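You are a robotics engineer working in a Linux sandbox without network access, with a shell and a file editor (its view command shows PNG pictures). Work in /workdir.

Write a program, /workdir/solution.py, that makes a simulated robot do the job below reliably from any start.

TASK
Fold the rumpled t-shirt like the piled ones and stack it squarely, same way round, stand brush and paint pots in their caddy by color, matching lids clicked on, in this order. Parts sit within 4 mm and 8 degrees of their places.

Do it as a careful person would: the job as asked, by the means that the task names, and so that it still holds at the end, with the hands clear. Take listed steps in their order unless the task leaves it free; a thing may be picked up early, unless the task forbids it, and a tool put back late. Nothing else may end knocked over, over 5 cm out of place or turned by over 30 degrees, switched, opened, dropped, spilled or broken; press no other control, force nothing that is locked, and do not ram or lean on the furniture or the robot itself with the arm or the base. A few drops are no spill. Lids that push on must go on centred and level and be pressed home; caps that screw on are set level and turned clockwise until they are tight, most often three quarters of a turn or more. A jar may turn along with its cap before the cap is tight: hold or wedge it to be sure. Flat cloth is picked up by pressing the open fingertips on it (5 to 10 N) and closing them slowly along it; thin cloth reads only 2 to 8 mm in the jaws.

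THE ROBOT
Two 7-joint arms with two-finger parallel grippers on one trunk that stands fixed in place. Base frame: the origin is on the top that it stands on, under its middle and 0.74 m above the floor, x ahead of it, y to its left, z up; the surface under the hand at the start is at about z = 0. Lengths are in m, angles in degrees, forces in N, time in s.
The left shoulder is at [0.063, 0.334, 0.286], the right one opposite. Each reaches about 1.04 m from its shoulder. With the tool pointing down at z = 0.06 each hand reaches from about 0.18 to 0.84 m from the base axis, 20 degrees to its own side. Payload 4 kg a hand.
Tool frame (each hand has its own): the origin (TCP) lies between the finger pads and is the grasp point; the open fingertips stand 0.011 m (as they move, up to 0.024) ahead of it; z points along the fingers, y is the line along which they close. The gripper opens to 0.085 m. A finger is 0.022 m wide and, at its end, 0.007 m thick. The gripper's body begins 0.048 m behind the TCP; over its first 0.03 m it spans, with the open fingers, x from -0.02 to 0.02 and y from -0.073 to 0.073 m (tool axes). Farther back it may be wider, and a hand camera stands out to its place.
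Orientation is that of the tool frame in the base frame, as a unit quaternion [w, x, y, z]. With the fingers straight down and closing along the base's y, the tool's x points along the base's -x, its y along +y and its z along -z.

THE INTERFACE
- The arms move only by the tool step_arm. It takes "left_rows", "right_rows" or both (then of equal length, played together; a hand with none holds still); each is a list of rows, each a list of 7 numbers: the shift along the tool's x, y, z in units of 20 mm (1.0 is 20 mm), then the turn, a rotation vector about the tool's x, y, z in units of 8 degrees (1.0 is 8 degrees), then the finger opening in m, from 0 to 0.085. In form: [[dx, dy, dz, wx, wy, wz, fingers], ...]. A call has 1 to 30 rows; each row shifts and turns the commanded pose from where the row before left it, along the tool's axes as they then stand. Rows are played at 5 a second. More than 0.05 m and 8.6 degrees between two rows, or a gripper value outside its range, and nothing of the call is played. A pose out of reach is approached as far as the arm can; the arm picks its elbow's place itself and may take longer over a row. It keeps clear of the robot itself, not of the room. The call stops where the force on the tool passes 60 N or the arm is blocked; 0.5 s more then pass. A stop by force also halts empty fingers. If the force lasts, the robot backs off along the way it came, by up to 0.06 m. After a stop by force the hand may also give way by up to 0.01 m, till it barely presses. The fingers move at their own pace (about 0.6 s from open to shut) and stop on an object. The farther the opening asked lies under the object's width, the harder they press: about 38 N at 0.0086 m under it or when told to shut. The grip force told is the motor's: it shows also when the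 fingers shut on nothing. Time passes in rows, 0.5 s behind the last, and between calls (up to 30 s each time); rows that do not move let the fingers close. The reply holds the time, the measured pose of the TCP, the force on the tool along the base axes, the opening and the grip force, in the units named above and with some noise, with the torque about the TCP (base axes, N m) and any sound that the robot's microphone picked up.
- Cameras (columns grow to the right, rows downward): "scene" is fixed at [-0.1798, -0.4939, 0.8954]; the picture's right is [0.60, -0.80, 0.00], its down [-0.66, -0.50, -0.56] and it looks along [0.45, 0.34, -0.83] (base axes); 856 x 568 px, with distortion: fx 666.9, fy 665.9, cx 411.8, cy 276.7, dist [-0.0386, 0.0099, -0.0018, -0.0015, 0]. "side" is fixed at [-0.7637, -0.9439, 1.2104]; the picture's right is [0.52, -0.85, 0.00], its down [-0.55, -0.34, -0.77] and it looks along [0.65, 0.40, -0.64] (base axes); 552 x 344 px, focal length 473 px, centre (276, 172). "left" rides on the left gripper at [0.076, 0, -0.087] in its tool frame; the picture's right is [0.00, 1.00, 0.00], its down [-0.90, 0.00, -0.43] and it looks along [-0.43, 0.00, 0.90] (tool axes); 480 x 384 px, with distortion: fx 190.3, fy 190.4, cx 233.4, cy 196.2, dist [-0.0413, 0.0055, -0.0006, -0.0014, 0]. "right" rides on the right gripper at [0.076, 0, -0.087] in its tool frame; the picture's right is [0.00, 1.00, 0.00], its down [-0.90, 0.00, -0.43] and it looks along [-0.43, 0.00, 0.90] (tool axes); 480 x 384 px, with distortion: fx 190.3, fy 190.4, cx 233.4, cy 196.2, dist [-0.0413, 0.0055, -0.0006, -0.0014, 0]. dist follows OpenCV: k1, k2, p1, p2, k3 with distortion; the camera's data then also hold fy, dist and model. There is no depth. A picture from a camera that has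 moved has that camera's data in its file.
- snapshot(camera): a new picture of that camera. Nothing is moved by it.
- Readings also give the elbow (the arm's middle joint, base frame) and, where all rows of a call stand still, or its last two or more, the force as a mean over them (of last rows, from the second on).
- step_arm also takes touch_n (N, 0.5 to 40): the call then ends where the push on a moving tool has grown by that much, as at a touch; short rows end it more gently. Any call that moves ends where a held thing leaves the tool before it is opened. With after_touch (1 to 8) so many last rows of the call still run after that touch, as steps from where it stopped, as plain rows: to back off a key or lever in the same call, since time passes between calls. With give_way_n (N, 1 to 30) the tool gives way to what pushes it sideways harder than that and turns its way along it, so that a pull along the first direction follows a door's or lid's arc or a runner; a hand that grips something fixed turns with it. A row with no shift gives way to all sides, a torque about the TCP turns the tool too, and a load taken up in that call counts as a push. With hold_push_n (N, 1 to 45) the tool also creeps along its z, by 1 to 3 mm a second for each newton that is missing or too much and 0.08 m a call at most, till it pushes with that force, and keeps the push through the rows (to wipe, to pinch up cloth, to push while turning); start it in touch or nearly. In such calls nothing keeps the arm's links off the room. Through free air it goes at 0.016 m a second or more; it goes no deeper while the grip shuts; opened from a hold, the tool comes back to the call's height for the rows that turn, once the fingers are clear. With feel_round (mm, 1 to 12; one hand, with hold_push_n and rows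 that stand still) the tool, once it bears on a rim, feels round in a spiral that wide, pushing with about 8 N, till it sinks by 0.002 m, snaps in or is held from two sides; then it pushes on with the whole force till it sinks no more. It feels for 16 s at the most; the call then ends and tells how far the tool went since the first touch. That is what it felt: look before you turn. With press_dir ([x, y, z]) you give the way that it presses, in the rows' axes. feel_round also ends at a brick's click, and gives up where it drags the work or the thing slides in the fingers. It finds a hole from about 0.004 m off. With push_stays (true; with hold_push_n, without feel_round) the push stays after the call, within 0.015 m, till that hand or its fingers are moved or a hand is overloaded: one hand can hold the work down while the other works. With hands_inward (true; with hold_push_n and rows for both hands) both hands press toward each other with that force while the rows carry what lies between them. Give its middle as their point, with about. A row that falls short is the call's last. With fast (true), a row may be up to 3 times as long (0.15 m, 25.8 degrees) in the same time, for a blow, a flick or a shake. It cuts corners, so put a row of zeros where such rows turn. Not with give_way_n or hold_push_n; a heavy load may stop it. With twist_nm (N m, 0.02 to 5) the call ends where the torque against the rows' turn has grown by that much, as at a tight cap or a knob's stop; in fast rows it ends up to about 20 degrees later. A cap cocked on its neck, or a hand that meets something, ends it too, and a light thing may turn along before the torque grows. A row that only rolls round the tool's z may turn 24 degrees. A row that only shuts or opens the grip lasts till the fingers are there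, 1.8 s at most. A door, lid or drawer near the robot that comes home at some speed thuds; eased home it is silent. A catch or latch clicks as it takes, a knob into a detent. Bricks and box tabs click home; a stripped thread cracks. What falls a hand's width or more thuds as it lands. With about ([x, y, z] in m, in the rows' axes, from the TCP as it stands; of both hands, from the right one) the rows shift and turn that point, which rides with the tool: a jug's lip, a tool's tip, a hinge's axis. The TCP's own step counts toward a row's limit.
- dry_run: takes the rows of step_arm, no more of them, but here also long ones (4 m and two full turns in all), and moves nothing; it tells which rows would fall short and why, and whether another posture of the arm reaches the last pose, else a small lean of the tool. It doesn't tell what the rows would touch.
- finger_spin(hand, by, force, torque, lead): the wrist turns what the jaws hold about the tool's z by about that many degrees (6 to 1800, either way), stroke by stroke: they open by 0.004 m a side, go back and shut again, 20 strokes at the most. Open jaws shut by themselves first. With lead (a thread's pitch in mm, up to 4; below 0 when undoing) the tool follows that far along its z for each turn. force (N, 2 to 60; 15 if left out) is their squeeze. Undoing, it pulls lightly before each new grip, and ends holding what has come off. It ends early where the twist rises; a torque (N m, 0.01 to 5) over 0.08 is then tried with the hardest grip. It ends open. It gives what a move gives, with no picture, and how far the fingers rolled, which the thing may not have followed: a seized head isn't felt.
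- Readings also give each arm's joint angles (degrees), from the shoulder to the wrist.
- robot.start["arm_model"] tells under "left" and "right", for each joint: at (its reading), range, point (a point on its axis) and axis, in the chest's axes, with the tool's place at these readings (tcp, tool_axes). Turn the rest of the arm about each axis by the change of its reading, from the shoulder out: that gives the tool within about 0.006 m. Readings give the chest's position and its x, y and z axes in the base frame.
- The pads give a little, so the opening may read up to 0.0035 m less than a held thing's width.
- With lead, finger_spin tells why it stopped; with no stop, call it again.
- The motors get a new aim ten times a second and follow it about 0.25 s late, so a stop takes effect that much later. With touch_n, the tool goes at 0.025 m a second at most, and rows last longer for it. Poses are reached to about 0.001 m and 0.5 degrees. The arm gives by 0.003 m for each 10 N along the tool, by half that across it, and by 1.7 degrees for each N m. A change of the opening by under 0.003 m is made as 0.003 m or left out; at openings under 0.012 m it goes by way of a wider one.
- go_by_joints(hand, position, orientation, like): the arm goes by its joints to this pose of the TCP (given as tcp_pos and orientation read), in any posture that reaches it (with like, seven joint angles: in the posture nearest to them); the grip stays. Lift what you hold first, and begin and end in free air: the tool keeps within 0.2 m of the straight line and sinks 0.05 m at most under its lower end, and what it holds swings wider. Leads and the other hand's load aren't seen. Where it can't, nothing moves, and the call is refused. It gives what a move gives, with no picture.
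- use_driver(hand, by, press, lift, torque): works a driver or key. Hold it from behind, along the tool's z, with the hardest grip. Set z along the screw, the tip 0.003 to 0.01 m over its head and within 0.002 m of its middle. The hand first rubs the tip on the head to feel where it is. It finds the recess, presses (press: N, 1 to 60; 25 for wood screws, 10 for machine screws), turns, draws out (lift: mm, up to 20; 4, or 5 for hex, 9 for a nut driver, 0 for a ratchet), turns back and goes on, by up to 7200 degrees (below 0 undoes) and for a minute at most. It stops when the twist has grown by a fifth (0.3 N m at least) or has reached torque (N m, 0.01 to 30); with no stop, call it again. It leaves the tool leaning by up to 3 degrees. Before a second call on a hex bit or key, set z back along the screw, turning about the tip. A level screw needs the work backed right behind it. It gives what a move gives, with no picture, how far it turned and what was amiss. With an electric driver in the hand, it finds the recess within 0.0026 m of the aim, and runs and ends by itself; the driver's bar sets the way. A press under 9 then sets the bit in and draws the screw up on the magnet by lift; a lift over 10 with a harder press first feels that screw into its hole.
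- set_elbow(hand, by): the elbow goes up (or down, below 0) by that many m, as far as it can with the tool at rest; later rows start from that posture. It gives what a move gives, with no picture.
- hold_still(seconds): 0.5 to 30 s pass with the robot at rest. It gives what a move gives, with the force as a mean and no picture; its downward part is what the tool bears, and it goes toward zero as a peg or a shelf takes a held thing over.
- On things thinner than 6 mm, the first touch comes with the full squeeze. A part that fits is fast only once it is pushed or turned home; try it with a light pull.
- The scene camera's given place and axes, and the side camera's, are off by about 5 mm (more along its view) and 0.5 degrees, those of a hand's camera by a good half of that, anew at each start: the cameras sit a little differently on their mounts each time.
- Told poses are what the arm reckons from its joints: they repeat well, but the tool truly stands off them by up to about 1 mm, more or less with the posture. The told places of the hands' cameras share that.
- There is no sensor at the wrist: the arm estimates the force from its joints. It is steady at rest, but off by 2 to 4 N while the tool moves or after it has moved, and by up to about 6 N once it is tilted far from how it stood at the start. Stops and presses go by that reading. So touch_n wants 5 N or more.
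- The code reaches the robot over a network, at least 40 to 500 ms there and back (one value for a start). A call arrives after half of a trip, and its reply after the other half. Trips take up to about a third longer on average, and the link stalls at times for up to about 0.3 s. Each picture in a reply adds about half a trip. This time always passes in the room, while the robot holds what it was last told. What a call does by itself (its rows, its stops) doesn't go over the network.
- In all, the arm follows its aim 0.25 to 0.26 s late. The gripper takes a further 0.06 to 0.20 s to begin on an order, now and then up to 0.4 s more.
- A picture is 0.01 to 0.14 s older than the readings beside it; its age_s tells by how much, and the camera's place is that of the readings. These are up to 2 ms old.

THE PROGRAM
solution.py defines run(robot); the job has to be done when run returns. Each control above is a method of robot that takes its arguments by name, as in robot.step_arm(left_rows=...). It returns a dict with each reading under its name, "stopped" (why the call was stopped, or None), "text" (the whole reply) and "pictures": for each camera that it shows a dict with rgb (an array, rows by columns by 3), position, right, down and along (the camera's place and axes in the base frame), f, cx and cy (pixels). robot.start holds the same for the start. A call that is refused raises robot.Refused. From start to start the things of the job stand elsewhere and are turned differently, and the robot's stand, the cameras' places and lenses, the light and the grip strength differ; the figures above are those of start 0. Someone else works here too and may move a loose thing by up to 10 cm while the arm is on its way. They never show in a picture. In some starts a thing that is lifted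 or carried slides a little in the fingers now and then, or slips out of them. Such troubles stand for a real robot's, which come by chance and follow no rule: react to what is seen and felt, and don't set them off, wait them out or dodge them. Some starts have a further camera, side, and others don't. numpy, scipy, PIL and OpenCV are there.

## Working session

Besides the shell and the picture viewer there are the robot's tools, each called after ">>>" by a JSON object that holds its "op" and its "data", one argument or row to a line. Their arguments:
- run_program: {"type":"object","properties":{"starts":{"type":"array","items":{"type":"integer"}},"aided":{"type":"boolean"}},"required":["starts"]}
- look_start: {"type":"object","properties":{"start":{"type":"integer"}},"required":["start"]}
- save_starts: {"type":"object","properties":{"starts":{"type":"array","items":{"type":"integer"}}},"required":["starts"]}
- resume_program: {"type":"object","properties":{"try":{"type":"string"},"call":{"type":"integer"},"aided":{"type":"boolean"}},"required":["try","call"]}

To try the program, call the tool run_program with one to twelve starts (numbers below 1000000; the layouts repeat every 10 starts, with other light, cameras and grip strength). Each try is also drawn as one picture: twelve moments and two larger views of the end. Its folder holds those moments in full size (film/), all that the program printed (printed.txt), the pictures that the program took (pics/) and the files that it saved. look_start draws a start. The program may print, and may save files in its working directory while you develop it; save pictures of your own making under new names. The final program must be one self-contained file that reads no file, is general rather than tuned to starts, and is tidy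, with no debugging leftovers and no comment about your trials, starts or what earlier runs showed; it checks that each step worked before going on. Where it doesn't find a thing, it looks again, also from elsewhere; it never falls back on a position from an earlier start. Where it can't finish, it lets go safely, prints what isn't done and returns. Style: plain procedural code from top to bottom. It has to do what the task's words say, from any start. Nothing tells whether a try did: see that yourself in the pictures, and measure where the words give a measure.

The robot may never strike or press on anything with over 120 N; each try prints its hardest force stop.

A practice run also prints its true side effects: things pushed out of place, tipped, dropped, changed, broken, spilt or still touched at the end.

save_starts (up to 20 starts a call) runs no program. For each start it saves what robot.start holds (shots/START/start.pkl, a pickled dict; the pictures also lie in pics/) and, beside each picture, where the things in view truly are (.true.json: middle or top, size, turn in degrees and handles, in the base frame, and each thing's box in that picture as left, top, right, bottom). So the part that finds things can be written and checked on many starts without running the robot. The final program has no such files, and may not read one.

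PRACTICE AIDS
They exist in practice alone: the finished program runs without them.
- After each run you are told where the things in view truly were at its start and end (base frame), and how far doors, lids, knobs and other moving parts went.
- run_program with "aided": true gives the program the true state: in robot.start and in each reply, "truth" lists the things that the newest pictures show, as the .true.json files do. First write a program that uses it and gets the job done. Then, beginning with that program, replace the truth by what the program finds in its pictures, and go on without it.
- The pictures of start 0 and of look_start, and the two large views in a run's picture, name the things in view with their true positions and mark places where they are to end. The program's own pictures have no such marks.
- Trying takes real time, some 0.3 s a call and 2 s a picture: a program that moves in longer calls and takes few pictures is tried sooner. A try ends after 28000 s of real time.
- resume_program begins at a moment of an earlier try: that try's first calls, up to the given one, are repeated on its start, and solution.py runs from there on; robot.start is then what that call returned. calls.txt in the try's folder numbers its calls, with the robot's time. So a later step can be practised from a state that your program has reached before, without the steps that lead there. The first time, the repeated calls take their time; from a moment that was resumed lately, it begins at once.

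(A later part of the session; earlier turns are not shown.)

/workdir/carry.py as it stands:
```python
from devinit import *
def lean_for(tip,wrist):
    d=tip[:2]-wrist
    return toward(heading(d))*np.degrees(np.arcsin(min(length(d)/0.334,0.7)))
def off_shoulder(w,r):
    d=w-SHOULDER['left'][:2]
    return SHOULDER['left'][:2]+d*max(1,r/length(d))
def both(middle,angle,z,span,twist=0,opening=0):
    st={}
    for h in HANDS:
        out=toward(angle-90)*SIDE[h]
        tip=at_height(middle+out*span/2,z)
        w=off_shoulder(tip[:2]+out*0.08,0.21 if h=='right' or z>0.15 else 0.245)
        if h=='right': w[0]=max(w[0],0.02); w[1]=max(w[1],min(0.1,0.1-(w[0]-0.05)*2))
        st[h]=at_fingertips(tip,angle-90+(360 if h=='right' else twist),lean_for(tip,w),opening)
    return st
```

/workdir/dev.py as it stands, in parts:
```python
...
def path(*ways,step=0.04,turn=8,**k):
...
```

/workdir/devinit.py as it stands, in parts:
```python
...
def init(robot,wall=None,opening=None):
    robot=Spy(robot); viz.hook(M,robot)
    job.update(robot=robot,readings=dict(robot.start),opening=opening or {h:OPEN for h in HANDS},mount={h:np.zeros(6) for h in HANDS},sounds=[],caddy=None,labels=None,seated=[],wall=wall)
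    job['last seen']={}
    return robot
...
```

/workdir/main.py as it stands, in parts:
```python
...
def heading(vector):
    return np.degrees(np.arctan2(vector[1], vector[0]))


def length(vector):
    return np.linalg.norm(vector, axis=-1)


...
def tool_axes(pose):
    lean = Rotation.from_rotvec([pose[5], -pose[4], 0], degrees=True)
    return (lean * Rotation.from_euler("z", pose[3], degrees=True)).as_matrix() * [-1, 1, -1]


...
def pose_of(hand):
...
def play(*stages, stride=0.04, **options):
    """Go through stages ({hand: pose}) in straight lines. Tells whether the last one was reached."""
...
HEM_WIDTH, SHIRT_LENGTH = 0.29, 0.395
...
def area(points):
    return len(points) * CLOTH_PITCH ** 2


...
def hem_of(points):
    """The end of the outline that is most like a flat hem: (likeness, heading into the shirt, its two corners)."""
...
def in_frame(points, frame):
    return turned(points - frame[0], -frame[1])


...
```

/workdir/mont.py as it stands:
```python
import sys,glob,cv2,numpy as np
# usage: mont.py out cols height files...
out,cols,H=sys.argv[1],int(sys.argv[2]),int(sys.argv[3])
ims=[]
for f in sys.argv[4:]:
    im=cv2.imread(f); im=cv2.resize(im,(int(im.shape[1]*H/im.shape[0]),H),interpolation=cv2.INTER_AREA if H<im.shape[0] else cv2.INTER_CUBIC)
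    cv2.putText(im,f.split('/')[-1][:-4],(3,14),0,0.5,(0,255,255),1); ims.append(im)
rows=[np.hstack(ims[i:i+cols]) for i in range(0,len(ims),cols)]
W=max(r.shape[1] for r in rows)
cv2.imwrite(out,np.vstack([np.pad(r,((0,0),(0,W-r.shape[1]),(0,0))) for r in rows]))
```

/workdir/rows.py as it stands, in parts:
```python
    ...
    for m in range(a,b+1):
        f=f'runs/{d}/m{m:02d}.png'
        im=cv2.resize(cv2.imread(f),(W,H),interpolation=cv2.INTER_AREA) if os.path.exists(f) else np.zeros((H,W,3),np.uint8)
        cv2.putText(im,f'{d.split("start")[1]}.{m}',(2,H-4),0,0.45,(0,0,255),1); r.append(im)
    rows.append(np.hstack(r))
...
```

```bash
cd /workdir; R=runs/030_start0; grep -v "snap\|^T " $R/log.txt | cut -c1-260; python - <<E
import cv2
for n in range(1,8):
    im=cv2.imread(f'$R/a{n}.png'); cv2.imwrite(f'$R/c{n}.png',im[60:460,0:400] if n>1 else im[0:400,200:600])
E
python mont.py v/a.png 4 400 $R/c1.png $R/c2.png $R/c3.png $R/c4.png $R/c5.png $R/c7.png $R/m02.png $R/a0.png $R/o.png $R/m01.png
```

```text
#1 t=259.2 rt=1  l[0.3662, -0.0889, 0.3998] F[0.5, -0.2, 1.0] o=0.0851/0.1 q3=-26 ev=0.29 r[0.5344, -0.2855, 0.2998] F[2.1, 1.0, -0.1] o=0.0848/0.1 q3=-38 ev=-0.11  
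#3 t=261.4 rt=4 {'hand': 'left', 'by': 0.2} l[0.3663, -0.089, 0.3998] F[0.7, -0.1, 0.0] o=0.0851/0.0 q3=-9 ev=0.26  ['left SHORT: row 1']
#4 t=262.7 rt=5 {'hand': 'right', 'by': 0.2} r[0.5344, -0.2856, 0.2998] F[0.7, 0.6, -1.3] o=0.0848/0.0 q3=-33 ev=-0.10  ['right SHORT: row 1']
#5 t=264.2 rt=6 {'hand': 'right', 'by': 0.2} r[0.5345, -0.2856, 0.2998] F[0.4, 1.4, 0.1] o=0.0848/0.1 q3=-20 ev=-0.09  ['right SHORT: row 1']
MAP 1
TRUTH {'centre': [0.376, -0.063, 0.014], 'top_z': 0.043, 'lies_open': 0.26}
#6 t=269.2 rt=13  l[0.3868, 0.0358, 0.0403] F[-0.3, 0.7, 1.8] o=0.0403/0.2 q3=-11 ev=0.33 r[0.4812, -0.0559, 0.0397] F[-0.3, -0.3, 1.6] o=0.0395/0.2 q3=-48 ev=0.05  
#7 t=271.3 rt=30  l[0.3891, 0.0315, 0.0322] F[-1.0, -0.6, 14.3] o=0.0067/37.5 q3=-9 ev=0.33 r[0.4821, -0.0572, 0.0326] F[-3.9, -2.4, 14.7] o=0.0059/38.2 q3=-47 ev=0.05  
PINCH {'left': array([0.391 , 0.0309]), 'right': array([ 0.4768, -0.053 ])} ({'left': -38.381, 'right': 315.619}, 0.04, {'left': array([10.0059, -9.792 ]), 'right': array([-10.0059,   9.792 ])}) True
CLEAR pinch mast 0.273 lcam arms 0.035 hand-cam elbow v 0.325 qL [ 35.  37.  -9. 122.  32.   8. 146.] qR [ -1.  59. -47.  89.  33.  52.  84.]
span 0.11669885039930615
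#9 t=275.6 rt=83  l[0.2884, -0.0648, 0.2694] F[0.6, -1.1, 0.6] o=0.0067/38.0 q3=-27 ev=0.29 r[0.382, -0.1581, 0.2693] F[-2.5, 0.5, -0.5] o=0.0056/38.4 q3=-68 ev=-0.14  
CLEAR hang mast 0.217 lcam arms 0.036 hand-cam elbow v 0.288 qL [ 42.  16. -27.  99.  15.  56. 144.] qR [-28.  29. -68.  97.  13.  74.  94.]
#11 t=279.2 rt=135  l[0.0817, 0.1138, 0.275] F[0.7, -1.3, 1.2] o=0.0067/38.0 q3=-37 ev=0.29 r[0.1773, 0.0252, 0.2748] F[-0.1, -1.1, 0.0] o=0.0056/37.9 q3=-67 ev=-0.09  
CLEAR gap mast 0.113 lhand arms 0.027 hand-cam elbow v 0.291 qL [ 49. -15. -37. 123.   2.  65. 132.] qR [  9.  19. -67. 104.   6.  61.  59.]
#13 t=281.9 rt=159  l[-0.0266, 0.2065, 0.2757] F[0.8, -1.2, 0.9] o=0.0067/37.6 q3=-53 ev=0.32 r[0.0841, 0.1319, 0.2763] F[-0.7, 0.2, 0.5] o=0.0056/37.9 q3=-60 ev=0.01  
CLEAR gap2 mast 0.138 rcam arms 0.044 hand-cam elbow v 0.321 qL [ 53. -36. -53. 124. -10.  79. 110.] qR [ 40.  30. -60.  90.  16.  65.  45.]
#14 t=284.2 rt=181  l[-0.1137, 0.3146, 0.2766] F[1.5, -1.3, 2.2] o=0.0064/38.0 q3=-50 ev=0.39 r[0.0056, 0.2502, 0.2757] F[-0.9, -1.2, -1.1] o=0.0056/38.1 q3=-57 ev=0.04  
CLEAR edge mast 0.158 rhand arms 0.042 base-hand elbow v 0.394 qL [ 64. -54. -50. 119. -26.  97.  95.] qR [ 52.  34. -57.  89.  25.  45.  44.]
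#16 t=290.2 rt=233  l[-0.1525, 0.2326, 0.1912] F[0.7, -0.1, 1.7] o=0.0064/37.7 q3=-58 ev=0.18 r[-0.032, 0.1764, 0.1919] F[0.6, -1.0, 3.4] o=0.0056/38.0 q3=-53 ev=0.06  
CLEAR mid mast 0.103 rhand arms 0.040 hand-cam elbow v 0.181 qL [118.  15. -58. 124.  22.  63.  11.] qR [ 61.  38. -53.  94.  26.  51.  36.]
#18 t=294.0 rt=267  l[-0.2034, 0.1243, 0.0801] F[1.5, -1.7, 4.0] o=0.0067/38.1 q3=-42 ev=0.03 r[-0.0811, 0.0731, 0.079] F[1.0, 0.2, 7.6] o=0.0053/37.7 q3=-51 ev=0.11  
CLEAR end mast 0.025 rhand arms 0.040 hand-cam elbow v 0.029 qL [123.  38. -42. 118.  45.  53.   5.] qR [ 63.  48. -51. 107.  24.  41.  33.]
#20 t=297.0 rt=292  l[-0.2035, 0.1243, 0.0792] F[-1.0, -0.5, 2.0] o=0.0344/0.1 q3=-41 ev=0.03 r[-0.0815, 0.073, 0.08] F[0.8, 0.0, 3.3] o=0.0353/0.0 q3=-51 ev=0.11  
#22 t=298.9 rt=305  l[-0.2211, 0.1336, 0.1574] F[0.1, -0.2, 0.3] o=0.0347/0.1 q3=-48 ev=0.08 r[-0.0549, 0.0793, 0.153] F[0.1, -0.6, 0.1] o=0.0353/0.0 q3=-58 ev=0.08  
CLEAR up mast 0.026 rhand arms 0.043 up-fore elbow v 0.076 qL [121.  30. -48. 111.  35.  64.  12.] qR [ 56.  42. -58. 102.  19.  54.  38.]
#23 t=304.6 rt=310  r[0.5364, -0.2844, 0.2976] F[0.3, 1.5, 1.1] o=0.0353/0.2 q3=-16 ev=-0.08  
#25 t=307.8 rt=314  l[-0.0934, 0.1572, 0.2803] F[0.6, -0.6, 0.1] o=0.0848/0.1 q3=-117 ev=0.31  
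MAP 2
TRUTH {'centre': [-0.123, 0.155, 0.054], 'top_z': 0.078, 'lies_open': 0.3}
#27 t=310.6 rt=316  l[-0.153, 0.1947, 0.1695] F[0.4, -0.9, 1.4] o=0.0848/0.1 q3=-69 ev=0.21  
#29 t=314.3 rt=320  l[-0.1289, 0.128, 0.17] F[0.6, 0.1, 0.6] o=0.0848/0.0 q3=-44 ev=0.22  
```

View /workdir/v/a.png

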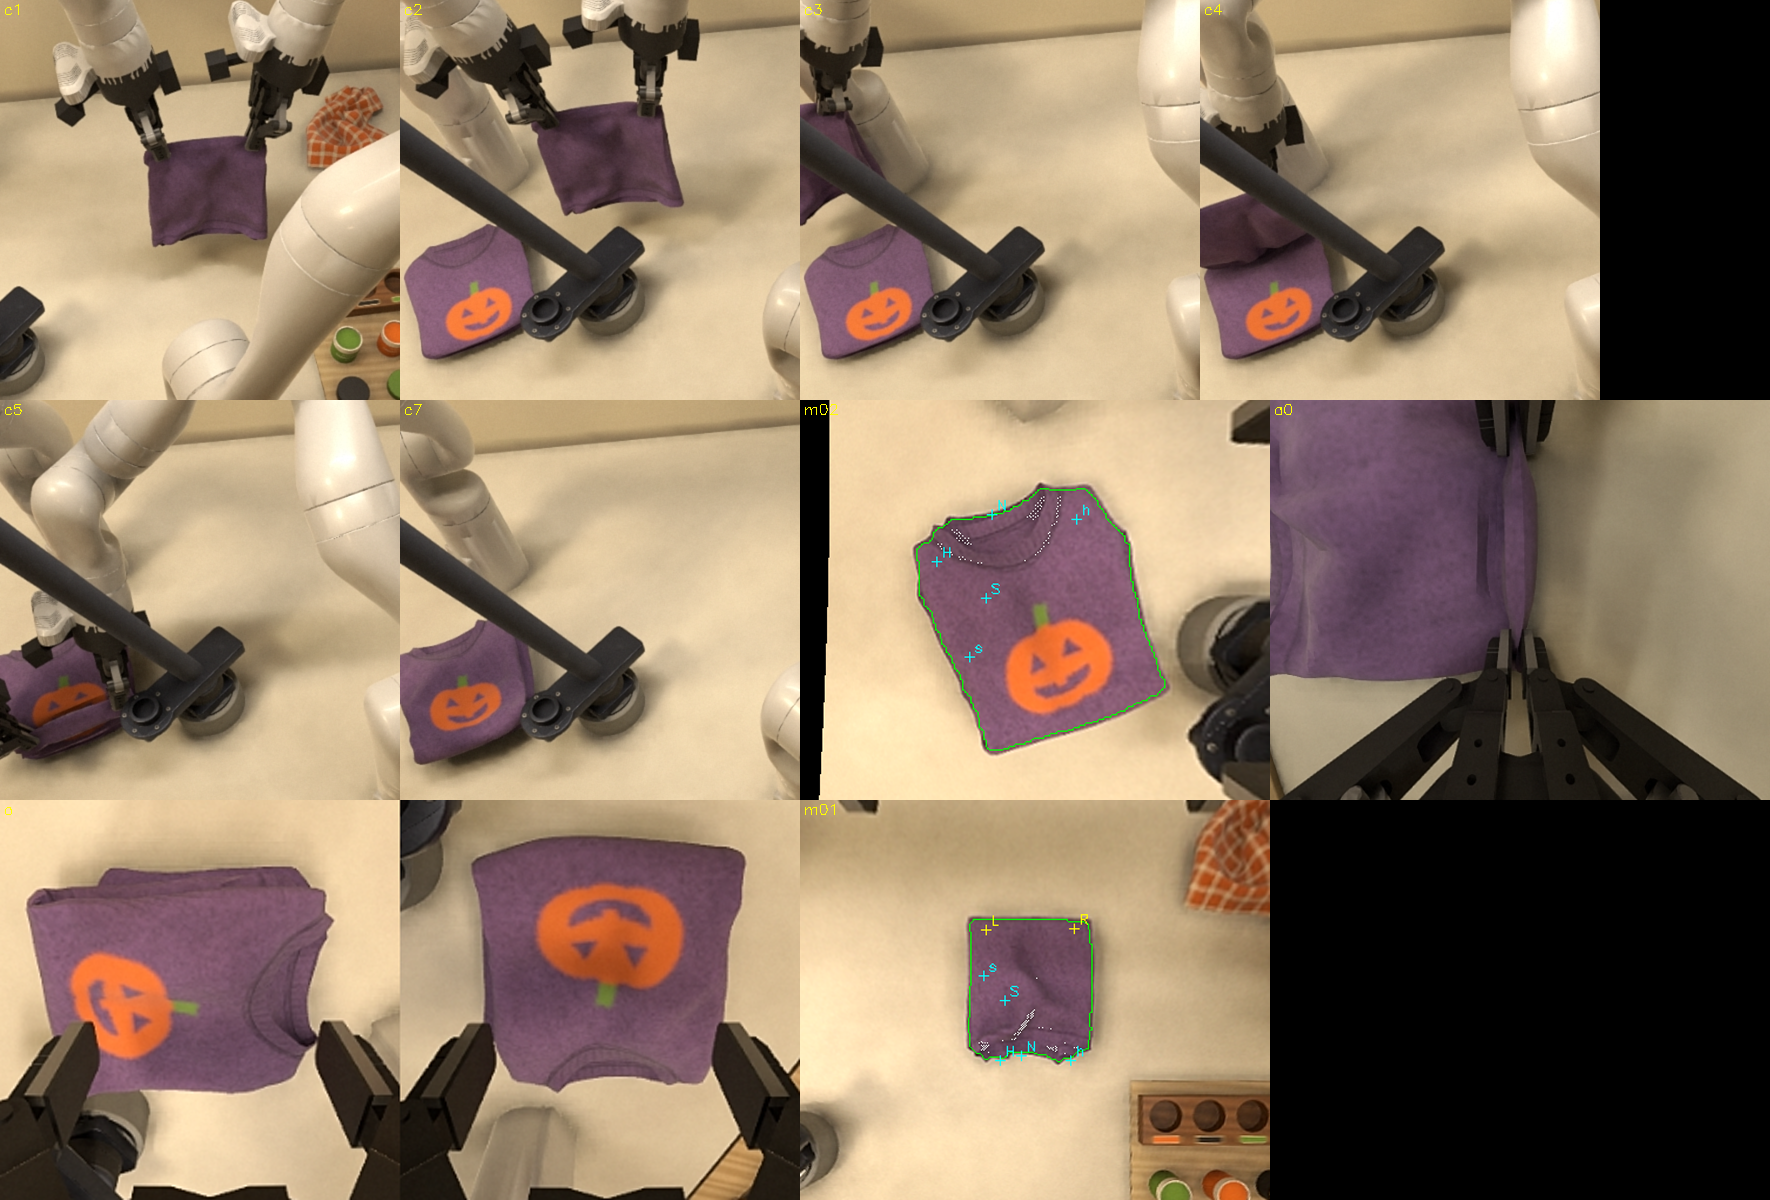

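```bash
cd /workdir; cat > solution.py <<'E'
import sys; sys.path.insert(0,"/workdir")
from carry import *
def dry(robot,hand,*goals):
    old=pose_of(hand); rows=[]
    for new in goals:
        new=np.where(np.isnan(new),old,new); axes=tool_axes(old)
        spin=Rotation.from_matrix(axes.T@tool_axes(new)).as_rotvec(degrees=True)
        rows.append(np.r_[(new-old)[:3]@axes/0.02,spin/8,0.085].tolist()); old=new
    print(goals[-1][:6].round(3),robot.dry_run(**{hand+'_rows':rows})['text'][:400])
def run(robot):
    robot=init(robot,wall=(0.576,45))
    play({'left':way((0.3,0.4),z=0.3,yaw=180)},{'right':way((0.2,0.0),z=0.25,yaw=270)})
    for x in (0.05,0.0,-0.04,-0.08): dry(robot,'right',way((x,0.0),z=0.25))
    for x in (0.0,-0.05,-0.1,-0.15): dry(robot,'right',way((0.1,0.15),z=0.2),way((x,0.15),z=0.15))
    for z in (0.15,0.12,0.09): dry(robot,'right',way((0.06,0.0),z=z))
E
```

```text
(no output)
```

>>> {"op": "run_program", "data": {
  "starts": [1],
  "aided": true
}}

```text
start 1: the program ran to its end; ended at 14 s after 13 calls; force stops 0; side effects: none; picture: runs/031_start1/film.png
truly, at the start (base frame, m): purple t-shirt middle [0.104, -0.134, 0.032], its own corners (two of the hem, then the upper outer ends) [[0.059, -0.216, 0.004], [0.127, -0.165, 0.001], [0.207, -0.132, 0.003], [0.017, -0.099, 0.009]], the middle of its top edge [0.129, -0.047, 0.01], 22% lying open; orange paint pot middle [0.329, -0.47, 0.028], turned -45.0 degrees; black paint pot middle [0.38, -0.521, 0.028], turned -45.0 degrees; green paint pot middle [0.278, -0.419, 0.028], turned -45.0 degrees; stencil brush middle [0.237, -0.562, 0.042], turned -45.0 degrees; orange pot lid middle [0.334, -0.572, 0.012], turned -45.0 degrees; black pot lid middle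 [0.227, -0.465, 0.012], turned -45.0 degrees; green pot lid middle [0.281, -0.518, 0.012], turned -45.0 degrees; paint caddy middle [0.392, -0.407, 0.018], turned -45.0 degrees; paint board middle [0.322, -0.477, 0.003], turned -45.0 degrees; orange napkin middle [0.701, -0.183, 0.014], its own corners [[0.766, -0.192, 0.001], [0.746, -0.101, 0.004], [0.598, -0.202, 0.001], [0.738, -0.294, 0.001]], 34% lying open
truly, at the end (base frame, m): purple t-shirt middle [0.104, -0.134, 0.032], its own corners (two of the hem, then the upper outer ends) [[0.059, -0.216, 0.004], [0.127, -0.165, 0.001], [0.207, -0.132, 0.003], [0.017, -0.099, 0.009]], the middle of its top edge [0.129, -0.047, 0.01], 22% lying open; orange paint pot middle [0.329, -0.47, 0.028], turned -45.0 degrees; black paint pot middle [0.38, -0.521, 0.028], turned -45.0 degrees; green paint pot middle [0.278, -0.419, 0.028], turned -45.0 degrees; stencil brush middle [0.237, -0.562, 0.042], turned -45.0 degrees; orange pot lid middle [0.334, -0.572, 0.012], turned -45.0 degrees; black pot lid middle [0.227, -0.465, 0.012], turned -45.0 degrees; green pot lid middle [0.281, -0.518, 0.012], turned -45.0 degrees; folded purple t-shirt middle [-0.186, 0.067, 0.03], turned -49.0 degrees
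[0.05 0.   0.25  nan  nan  nan] every row is in reach
[0.   0.   0.25  nan  nan  nan] right hand would fall short: row 1 (row 1: the arm would meet the robot's body; short by 0.045 m and 0.0 degrees; no clear posture reaches the last pose from here)
[-0.04  0.    0.25   nan   nan   nan] right hand would fall short: row 1 (row 1: the arm would meet the robot's body; short by 0.085 m and 0.0 degrees; no clear posture reaches the last pose from here)
[-0.08  0.    0.25   nan   nan   nan] right hand would fall short: row 1 (row 1: the arm would meet the robot's body; short by 0.126 m and 0.0 degrees; no clear posture reaches the last pose from here)
[0.   0.15 0.15  nan  nan  nan] every row is in reach
[-0.05  0.15  0.15   nan   nan   nan] every row is in reach
[-0.1   0.15  0.15   nan   nan   nan] every row is in reach
[-0.15  0.15  0.15   nan   nan   nan] every row is in reach
[0.06 0.   0.15  nan  nan  nan] right hand would fall short: row 1 (row 1: the arm would meet the robot's body; short by 0.011 m and 0.0 degrees; no clear posture reaches the last pose from here; it does with the tool turned by [0.0, 15.0, 0.0] degrees about the base axes)
[0.06 0.   0.12  nan  nan  nan] right hand would fall short: row 1 (row 1: the arm would meet the robot's body; short by 0.021 m and 0.0 degrees; no clear posture reaches the last pose from here; it does with the tool turned by [0.0, 30.0, 0.0] degrees about the base axes)
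[0.06 0.   0.09  nan  nan  nan] right hand would fall short: row 1 (row 1: the arm would meet the robot's body; short by 0.03 m and 0.0 degrees; no clear posture reaches the last pose from here)
```

```bash
cd /workdir; for s in 42 43 46 49; do ls runs/027_start$s/m*.png | wc -l; done; cat > seq.py <<'E'
import sys,cv2,os,numpy as np,glob
# seq.py out height cols dir first last
out,H,C,d,a,b=sys.argv[1],int(sys.argv[2]),int(sys.argv[3]),sys.argv[4],int(sys.argv[5]),int(sys.argv[6]); W=int(H*400/340); r=[]
for m in range(a,b+1):
    f=f'runs/{d}/m{m:02d}.png'
    if not os.path.exists(f): break
    im=cv2.resize(cv2.imread(f),(W,H),interpolation=cv2.INTER_AREA); cv2.putText(im,f'{d.split("start")[1]}.{m}',(2,H-4),0,0.45,(0,0,255),1); r.append(im)
r+=[np.zeros((H,W,3),np.uint8)]*(-len(r)%C)
cv2.imwrite(out,np.vstack([np.hstack(r[i:i+C]) for i in range(0,len(r),C)]))
E
python seq.py v/a.png 200 8 027_start42 6 37; python seq.py v/b.png 200 8 027_start46 4 35
```

```text
56
57
26
70
```

View /workdir/v/a.png

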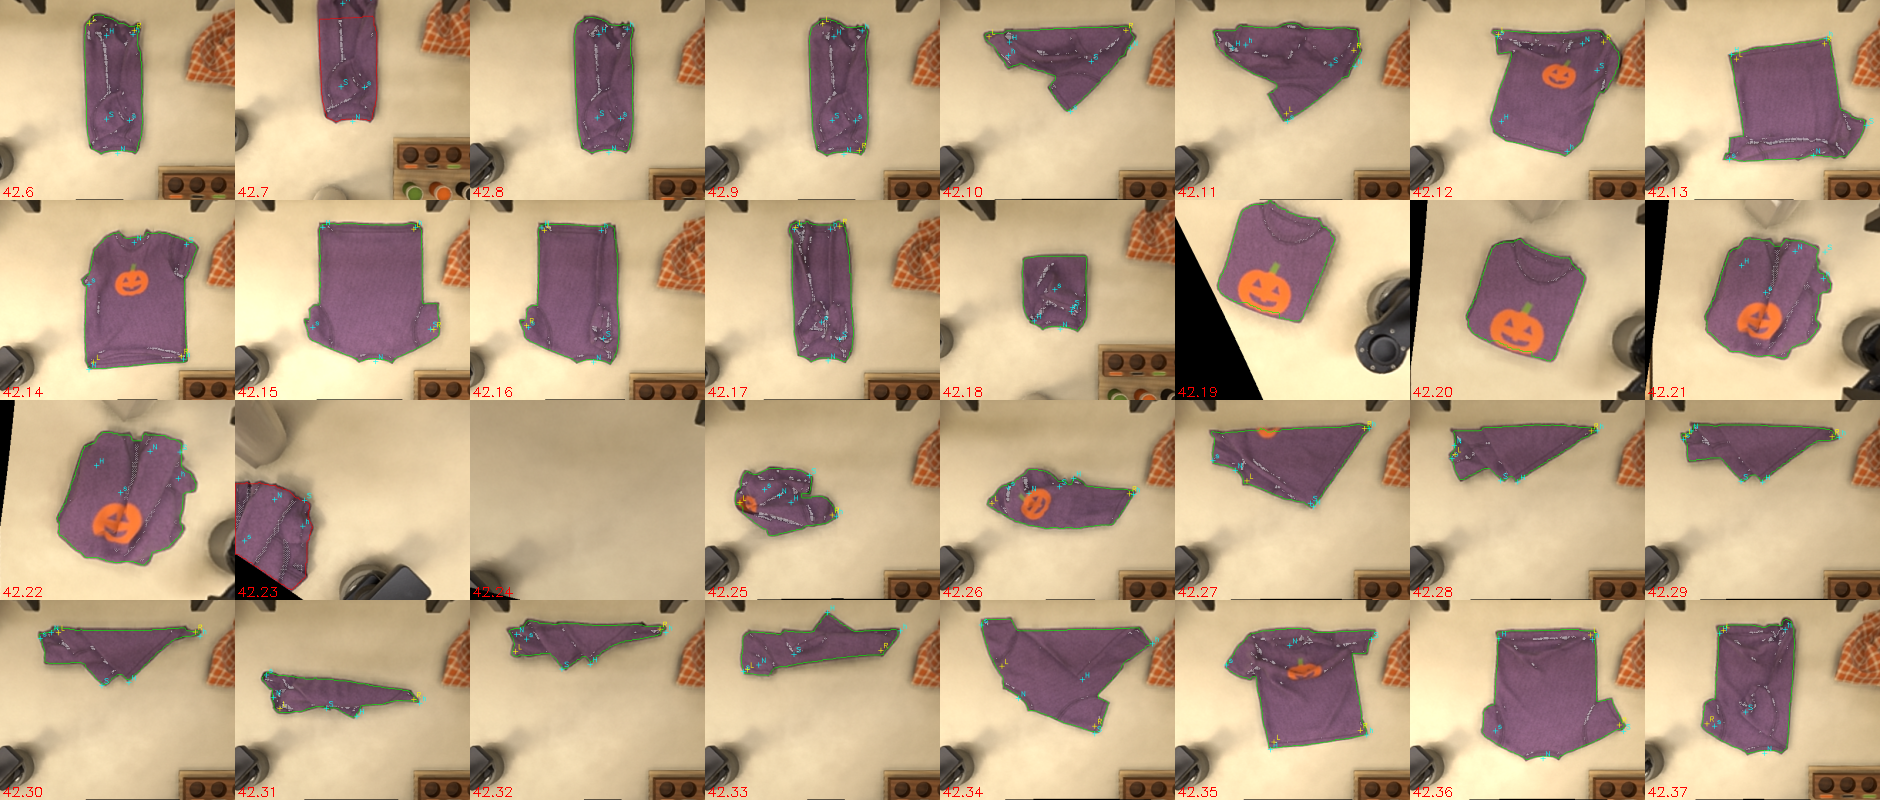

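View /workdir/v/b.png

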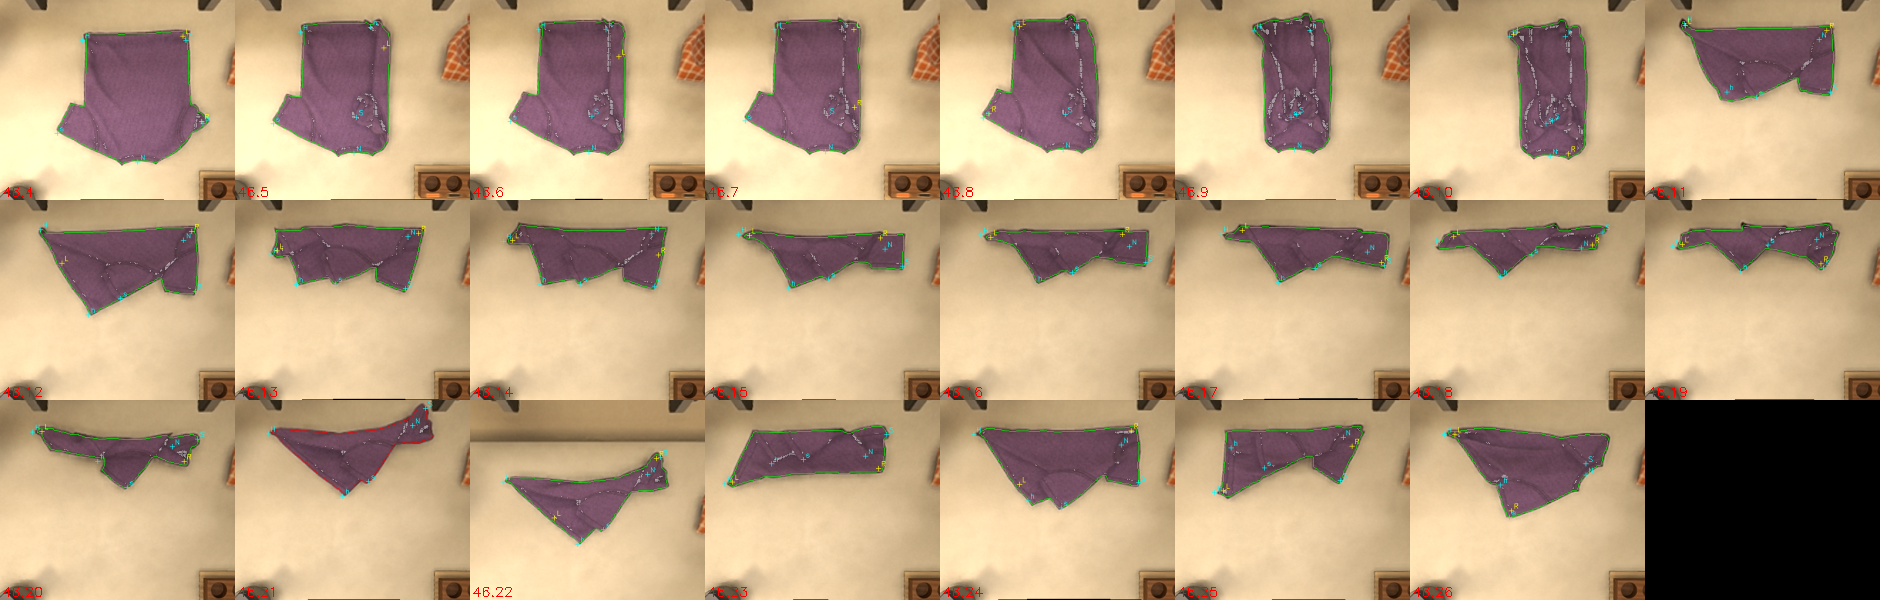

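```bash
cd /workdir; ls runs/027_start42/pics | head -8; ls runs/027_start42/pics | wc -l; cat lib.py | head -40; cat runs/027_start42/pics/$(ls runs/027_start42/pics | grep json | sed -n 3p) | head -c 700
```

```text
000_left.json
000_left.png
000_right.json
000_right.png
000_scene.json
000_scene.png
000_side.json
000_side.png
124
import numpy as np, cv2, json, pickle
def project(cam, P):
    P=np.asarray(P,float)-np.asarray(cam['position'])
    z=P@np.asarray(cam['along']); x=P@np.asarray(cam['right'])/z; y=P@np.asarray(cam['down'])/z
    k1,k2,p1,p2,k3=cam.get('dist',[0]*5)
    r2=x*x+y*y; k=1+r2*(k1+r2*(k2+r2*k3))
    xd=x*k+2*p1*x*y+p2*(r2+2*x*x); yd=y*k+p1*(r2+2*y*y)+2*p2*x*y
    return np.stack([cam['f']*xd+cam['cx'], cam.get('fy',cam['f'])*yd+cam['cy']],-1), z
def topdown(cam,x0,x1,y0,y1,res,z=0):
    xs=np.arange(x1,x0,-res); ys=np.arange(y1,y0,-res)
    X,Y=np.meshgrid(xs,ys,indexing='ij')
    uv,d=project(cam,np.stack([X,Y,np.full_like(X,z)],-1))
    uv[d<0.02]=-10
    return cv2.remap(cam['rgb'],uv[...,0].astype('f'),uv[...,1].astype('f'),cv2.INTER_CUBIC)
def grid(im,x0,x1,y0,y1,res,step=0.1):
    im=im.copy()
    for x in np.arange(np.ceil(x0/step)*step,x1,step):
        r=int((x1-x)/res); cv2.line(im,(0,r),(im.shape[1],r),(0,255,255),1); cv2.putText(im,f'{x:.2f}',(2,r-2),0,0.4,(255,255,255),1)
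    for y in np.arange(np.ceil(y0/step)*step,y1,step):
        c=int((y1-y)/res); cv2.line(im,(c,0),(c,im.shape[0]),(0,255,255),1); cv2.putText(im,f'{y:.2f}',(c+2,12),0,0.4,(255,255,255),1)
    return im
def load(png):
    c=json.load(open(png[:-4]+'.json')); c['rgb']=cv2.imread(png)[...,::-1].copy(); return c
def save(name,rgb): cv2.imwrite(name,rgb[...,::-1])
def rect(cam,c,ang,w,h,res=0.001,z=0.004):
    """top view centred on c, 'up' along heading ang"""
    up=np.array([np.cos(np.radians(ang)),np.sin(np.radians(ang))]); rt=np.array([up[1],-up[0]])
    a=(np.arange(int(w/res))-w/res/2)*res; b=(h/res/2-np.arange(int(h/res)))*res
    P=np.array(c[:2])+a[None,:,None]*rt+b[:,None,None]*up
    uv,d=project(cam,np.concatenate([P,np.full(P.shape[:2]+(1,),z)],-1)); uv[d<0.02]=-10
    return cv2.remap(cam['rgb'],uv[...,0].astype('f'),uv[...,1].astype('f'),cv2.INTER_CUBIC)
def ticks(im,res=0.001,step=0.05):
    im=im.copy(); H,W=im.shape[:2]; s=step/res
    for i in range(-20,21):
        for j in range(-20,21):
            cv2.drawMarker(im,(int(W/2+i*s),int(H/2+j*s)),(0,255,255),cv2.MARKER_CROSS,9 if i==0 or j==0 else 3)
    return im
{"position": [-1.0609, -0.5258, 1.3623], "right": [0.1535, -0.9881, 0.0], "down": [-0.6462, -0.1004, -0.7565], "along": [0.7476, 0.1161, -0.654], "f": 754.9, "cx": 411.8, "cy": 276.7, "fy": 753.7, "dist": [-0.0386, 0.0099, -0.0018, -0.0015, 0], "model": "radial", "age_s": 0.083}
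```

```bash
cd /workdir; cat > t12.py <<'E'
import glob,cv2,sys,itertools,numpy as np
from main import *
def corners_of(points):
    """The outline's corners, sharpest first, each with its angle."""
    hull = cv2.convexHull(points.astype(np.float32))[:, 0].astype(float)
    angles = [360 * area(points[length(points - tip) < 0.035]) / (np.pi * 0.035 ** 2) for tip in hull]
    corners = []
    for angle, tip in sorted(zip(angles, hull), key=lambda each: each[0]):
        if all(length(tip - other) > 0.05 for other, _ in corners):
            corners.append((tip, angle))
    return corners
def edge_pair(points):
    def flaw(pair):
        (a, first), (b, second) = pair
        along, across = in_frame(points, (a, heading(b - a))).T
        beyond = min(area(points[across > 0.015]), area(points[across < -0.015]))
        gaps = np.mean([length(points - place).min() > 0.015 for place in np.linspace(a, b, 15)])
        return abs(length(b - a) - HEM_WIDTH + 0.005) / 0.06 + (max(first, 80) + max(second, 80)) / 50 + beyond / 0.006 + gaps
    return min(itertools.combinations(corners_of(points), 2), key=flaw)
ims=[]
for d in ('027_start42','027_start43','027_start46','027_start49','027_start45','027_start48'):
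    for f in sorted(glob.glob(f'runs/{d}/m*.png')):
        im=cv2.imread(f); g=(im==[0,255,0]).all(2)
        m=ndimage.binary_fill_holes(ndimage.binary_closing(g|(im==[255,255,0]).all(2)|(im==[0,255,255]).all(2),iterations=2)); m=ndimage.binary_opening(m,iterations=4)
        m=cv2.resize(m.astype(np.uint8),None,fx=0.64,fy=0.64,interpolation=cv2.INTER_NEAREST)
        P=np.argwhere(m)[:,::-1]*0.0025
        if len(P)<2000 or np.ptp(P,axis=0)[0]<0.33 or np.median(im[...,2])>235: continue
        if hem_of(P)[0]>0.86 and area(P)>0.06: continue
        pr=edge_pair(P)
        for t,a in corners_of(P): cv2.putText(im,'%d'%a,tuple((t/0.0016).astype(int)+[-10,22]),0,0.45,(0,0,0),1)
        cv2.line(im,*[tuple(map(int,t/0.0016)) for t,_ in pr],(0,0,255),3)
        ims.append(cv2.resize(im[10:290],(280,196),interpolation=cv2.INTER_AREA))
print(len(ims)); ims=ims[::max(1,len(ims)//35)][:35]
ims+=[ims[0]*0]*(-len(ims)%7)
cv2.imwrite('v/a.png',np.vstack([np.hstack(ims[i:i+7]) for i in range(0,len(ims),7)]))
E
python t12.py
```

```text
91
```

View /workdir/v/a.png

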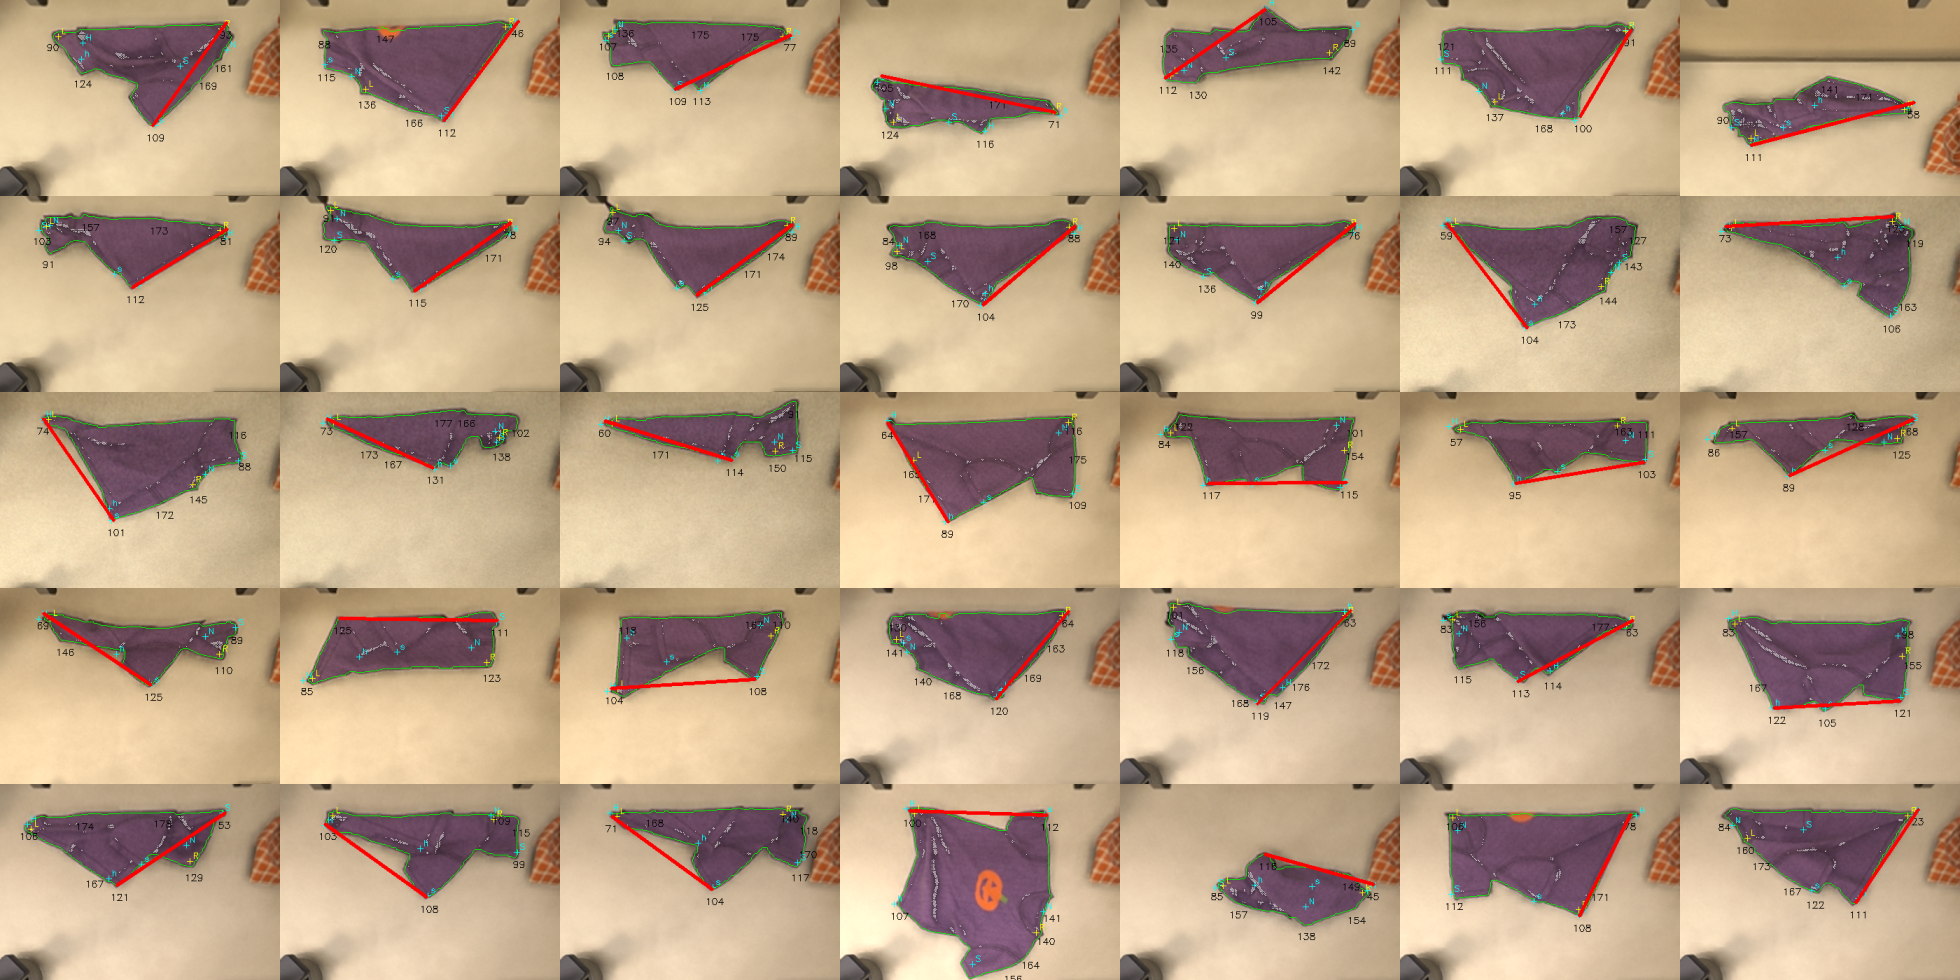

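```bash
cd /workdir; for s in 42 45; do grep -m1 -A5 "IS_OBLONG" runs/027_start$s/log.txt | cut -c1-330; done; cat runs/027_start4*/log.txt | grep -o "STOP.*\|SHORT[^']*" | sed 's/[0-9.]\+/N/g' | cut -c1-110 | sort | uniq -c | sort -rn | head -20; for s in 0 1 2 3 4 5 6 7 8 9; do echo 4$s $(grep -c "left the tool" runs/027_start4$s/log.txt) $(grep -c PINCH runs/027_start4$s/log.txt) $(grep PINCH runs/027_start4$s/log.txt | grep -c False); done
```

```text
IS_OBLONG <pic> ([0.4989 0.0267], -134.2278) (0.3750, 0.1760) (0.0450, 0.0220) -> True
#45 t=126.9 rt=662  l[0.4522, 0.0896, 0.0387] F[0.1, 0.4, 0.2] o=0.0295/0.0 q3=5 ev=0.34 r[0.5318, -0.015, 0.0401] F[1.8, 0.1, -0.6] o=0.03/0.0 q3=-9 ev=0.12  
#46 t=133.7 rt=716  l[0.452, 0.0889, 0.0298] F[-2.4, 0.2, 11.7] o=0.0/2.5 q3=3 ev=0.34 r[0.5319, -0.0151, 0.0282] F[0.1, -0.8, 6.4] o=0.0032/26.3 q3=-8 ev=0.13  
PINCH {'left': array([0.4555, 0.0873]), 'right': array([ 0.5268, -0.0115])} ({'left': np.float64(135.77215520343285), 'right': np.float64(135.77215520343285)},) False
#47 t=137.2 rt=743  l[0.4508, 0.0905, 0.1162] F[0.2, 0.4, -0.1] o=0.0349/0.0 q3=15 ev=0.30 r[0.531, -0.0162, 0.1182] F[0.1, 1.0, -0.3] o=0.0351/0.2 q3=-8 ev=0.09  
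#48 t=140.6 rt=746  l[0.3004, -0.1765, 0.3994] F[-0.3, -0.1, -1.3] o=0.0853/0.0 q3=-1 ev=0.21 r[0.4636, -0.3578, 0.2976] F[-0.8, 0.1, -0.1] o=0.0351/0.0 q3=-10 ev=-0.14  
IS_OBLONG <pic> ([0.5638 0.0972], -134.2980) (0.3750, 0.1760) (0.0450, 0.0220) -> False
#34 t=101.3 rt=514  l[0.3945, -0.0016, 0.3998] F[-1.1, -3.2, 1.3] o=0.0851/0.1 q3=4 ev=0.28 r[0.5337, -0.2862, 0.2998] F[-0.7, 1.3, 2.3] o=0.0349/0.1 q3=-14 ev=-0.08  
#35 snap left
MAP 7
TRUTH {'centre': [0.448, -0.018, 0.009], 'top_z': 0.04, 'lies_open': 0.49}
HEM_OF <(9286, 2)> -> (0.8222, 312.0000, ([0.5396 0.1512], [ 0.2726 -0.0672]))
    306 SHORT: row N
     82 SHORT: row N (row N: the arm would meet the robot
     30 STOP stopped in row N (left hand): touch 
     25 STOP stopped in row N (right hand): touch 
      5 SHORT: row N (row N: joint N, N, N at its end (N is at the shoulder); short by N m and N degrees)
      3 STOP stopped in row N (left hand): the held thing left the tool 
      1 STOP stopped in row N (right hand): the held thing left the tool 
      1 SHORT: row N (row N: the arm would meet the other arm; short by N m and N degrees)
40 0 9 2
41 0 7 2
42 1 46 1
43 0 35 2
44 0 8 0
45 1 27 0
46 0 23 0
47 0 9 1
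48 1 45 0
49 1 60 0
```

```bash
cd /workdir; for s in 42 45 48 49; do grep -B2 -A2 "left the tool" runs/027_start$s/log.txt | cut -c1-270; echo; done; grep -l "left the tool" runs/*/log.txt; grep -h "left the tool" runs/0[12]*/log.txt | cut -c1-60
```

```text
#164 t=464.6 rt=2363  l[0.167, 0.0883, 0.0293] F[1.6, 3.5, 17.0] o=0.0052/5.1 q3=5 ev=0.19 r[0.3194, -0.113, 0.0262] F[1.4, 0.4, 7.9] o=0.0036/8.2 q3=-14 ev=0.04  
PINCH {'left': array([0.1656, 0.089 ]), 'right': array([ 0.3193, -0.1131])} ({'left': np.float64(127.25250780630955), 'right': np.float64(127.25250780630955)},) True
#165 t=466.0 rt=2375  l[0.1862, 0.0705, 0.131] F[-0.3, -1.2, -0.2] o=0.0/21.6 q3=14 ev=0.23 r[0.3463, -0.1249, 0.1329] F[1.4, 1.7, -0.3] o=0.0032/7.3 q3=-26 ev=-0.05 STOP stopped in row 4 (left hand): the held thing left the tool 
#166 t=468.0 rt=2392  l[0.1863, 0.0708, 0.1916] F[1.5, -0.6, -0.3] o=0.0349/0.0 q3=14 ev=0.26  
#167 t=469.9 rt=2410  l[0.1953, 0.2232, 0.3001] F[0.0, 1.0, -0.1] o=0.0349/0.1 q3=20 ev=0.34  

#273 t=713.5 rt=3663 {'touch_n': 9} r[0.3647, -0.4351, 0.0553] F[-0.8, 2.2, 0.4] o=0.0563/0.1 q3=-31 ev=-0.19  
#274 t=715.2 rt=3666  r[0.3649, -0.4351, 0.0564] F[-0.6, 1.7, 0.1] o=0.039/39.9 q3=-32 ev=-0.19  
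#275 t=716.6 rt=3668  r[0.3716, -0.3686, 0.0999] F[-1.1, 0.7, 1.3] o=0.0/27.7 q3=-38 ev=-0.17 STOP stopped in row 5 (right hand): the held thing left the tool 
#276 t=717.8 rt=3670  r[0.3715, -0.3686, 0.1] F[-0.9, 1.4, 1.1] o=0.0515/0.1 q3=-38 ev=-0.17  
#277 t=718.6 rt=3671  r[0.3716, -0.3684, 0.1348] F[0.8, 0.4, 0.9] o=0.0515/0.1 q3=-43 ev=-0.19  

PINCH {'left': array([ 0.2869, -0.0582]), 'right': array([ 0.5084, -0.0724])} ({'left': np.float64(176.34537550007644), 'right': np.float64(176.34537550007644)},) True
#300 t=860.5 rt=4588  l[0.3239, 0.0755, 0.4153] F[-0.6, 1.2, 0.2] o=0.0023/2.3 q3=20 ev=0.27 r[0.4775, -0.0826, 0.4141] F[-1.6, 0.4, 0.6] o=0.0072/10.8 q3=-4 ev=-0.02  
#301 t=863.0 rt=4610 {'touch_n': 5} l[0.2885, 0.1127, 0.4177] F[1.0, -1.3, -0.4] o=0.0/20.3 q3=18 ev=0.28 r[0.5133, -0.1188, 0.4179] F[-2.0, 0.0, -1.0] o=0.0072/11.5 q3=-3 ev=-0.01 STOP stopped in row 11 (left hand): the held thing left the tool 
#302 t=865.0 rt=4620  l[0.2884, 0.1132, 0.4777] F[-0.6, 1.8, -0.9] o=0.0348/0.1 q3=18 ev=0.28  
#303 t=866.9 rt=4631  l[0.2708, 0.2895, 0.2996] F[1.0, -1.3, 1.3] o=0.0348/0.0 q3=28 ev=0.29  

PINCH {'left': array([0.3541, 0.1569]), 'right': array([ 0.5642, -0.0152])} ({'left': np.float64(140.67728412214663), 'right': np.float64(140.67728412214663)},) True
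#456 t=1328.1 rt=6181  l[0.2395, 0.0305, 0.4116] F[0.4, -0.2, -1.7] o=0.0069/14.5 q3=-7 ev=0.28 r[0.4249, -0.1586, 0.4169] F[-0.4, 0.3, -0.8] o=0.0024/29.9 q3=7 ev=-0.11  
#457 t=1330.8 rt=6201  l[0.2006, 0.0796, 0.067] F[-0.5, -1.7, 1.9] o=0.0/23.7 q3=-4 ev=0.24 r[0.474, -0.197, 0.0684] F[0.5, 0.1, -0.7] o=0.0024/29.9 q3=6 ev=0.03 STOP stopped in row 10 (left hand): the held thing left the tool 
#458 t=1332.9 rt=6210  l[0.2003, 0.0797, 0.127] F[0.6, -0.3, -0.7] o=0.0349/0.0 q3=-6 ev=0.26 r[0.4741, -0.1968, 0.1283] F[-0.1, -0.6, -1.6] o=0.0351/0.1 q3=7 ev=-0.00  
#459 t=1336.2 rt=6215  l[0.3265, -0.0708, 0.3998] F[0.0, -0.9, -0.8] o=0.0853/0.1 q3=-22 ev=0.28 r[0.4648, -0.3552, 0.3002] F[0.2, -0.5, -1.1] o=0.0351/0.0 q3=2 ev=-0.12  

runs/015_start6/log.txt
runs/017_start1/log.txt
runs/019_start2/log.txt
runs/021_start9/log.txt
runs/027_start42/log.txt
runs/027_start45/log.txt
runs/027_start48/log.txt
runs/027_start49/log.txt
#59 t=74.9 rt=125  r[0.4486, -0.5218, 0.0879] F[1.0, -0.1, 0
#43 t=64.3 rt=91  r[0.3429, -0.3535, 0.119] F[-0.3, 0.5, 0.3
#38 t=52.7 rt=82  r[0.3021, -0.4384, 0.1] F[0.8, -1.5, 0.9] 
#32 t=93.0 rt=644  l[0.2563, 0.1042, 0.128] F[0.6, -0.9, 1.2
#165 t=466.0 rt=2375  l[0.1862, 0.0705, 0.131] F[-0.3, -1.2,
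#275 t=716.6 rt=3668  r[0.3716, -0.3686, 0.0999] F[-1.1, 0.7
#301 t=863.0 rt=4610 {'touch_n': 5} l[0.2885, 0.1127, 0.4177
#457 t=1330.8 rt=6201  l[0.2006, 0.0796, 0.067] F[-0.5, -1.7
```

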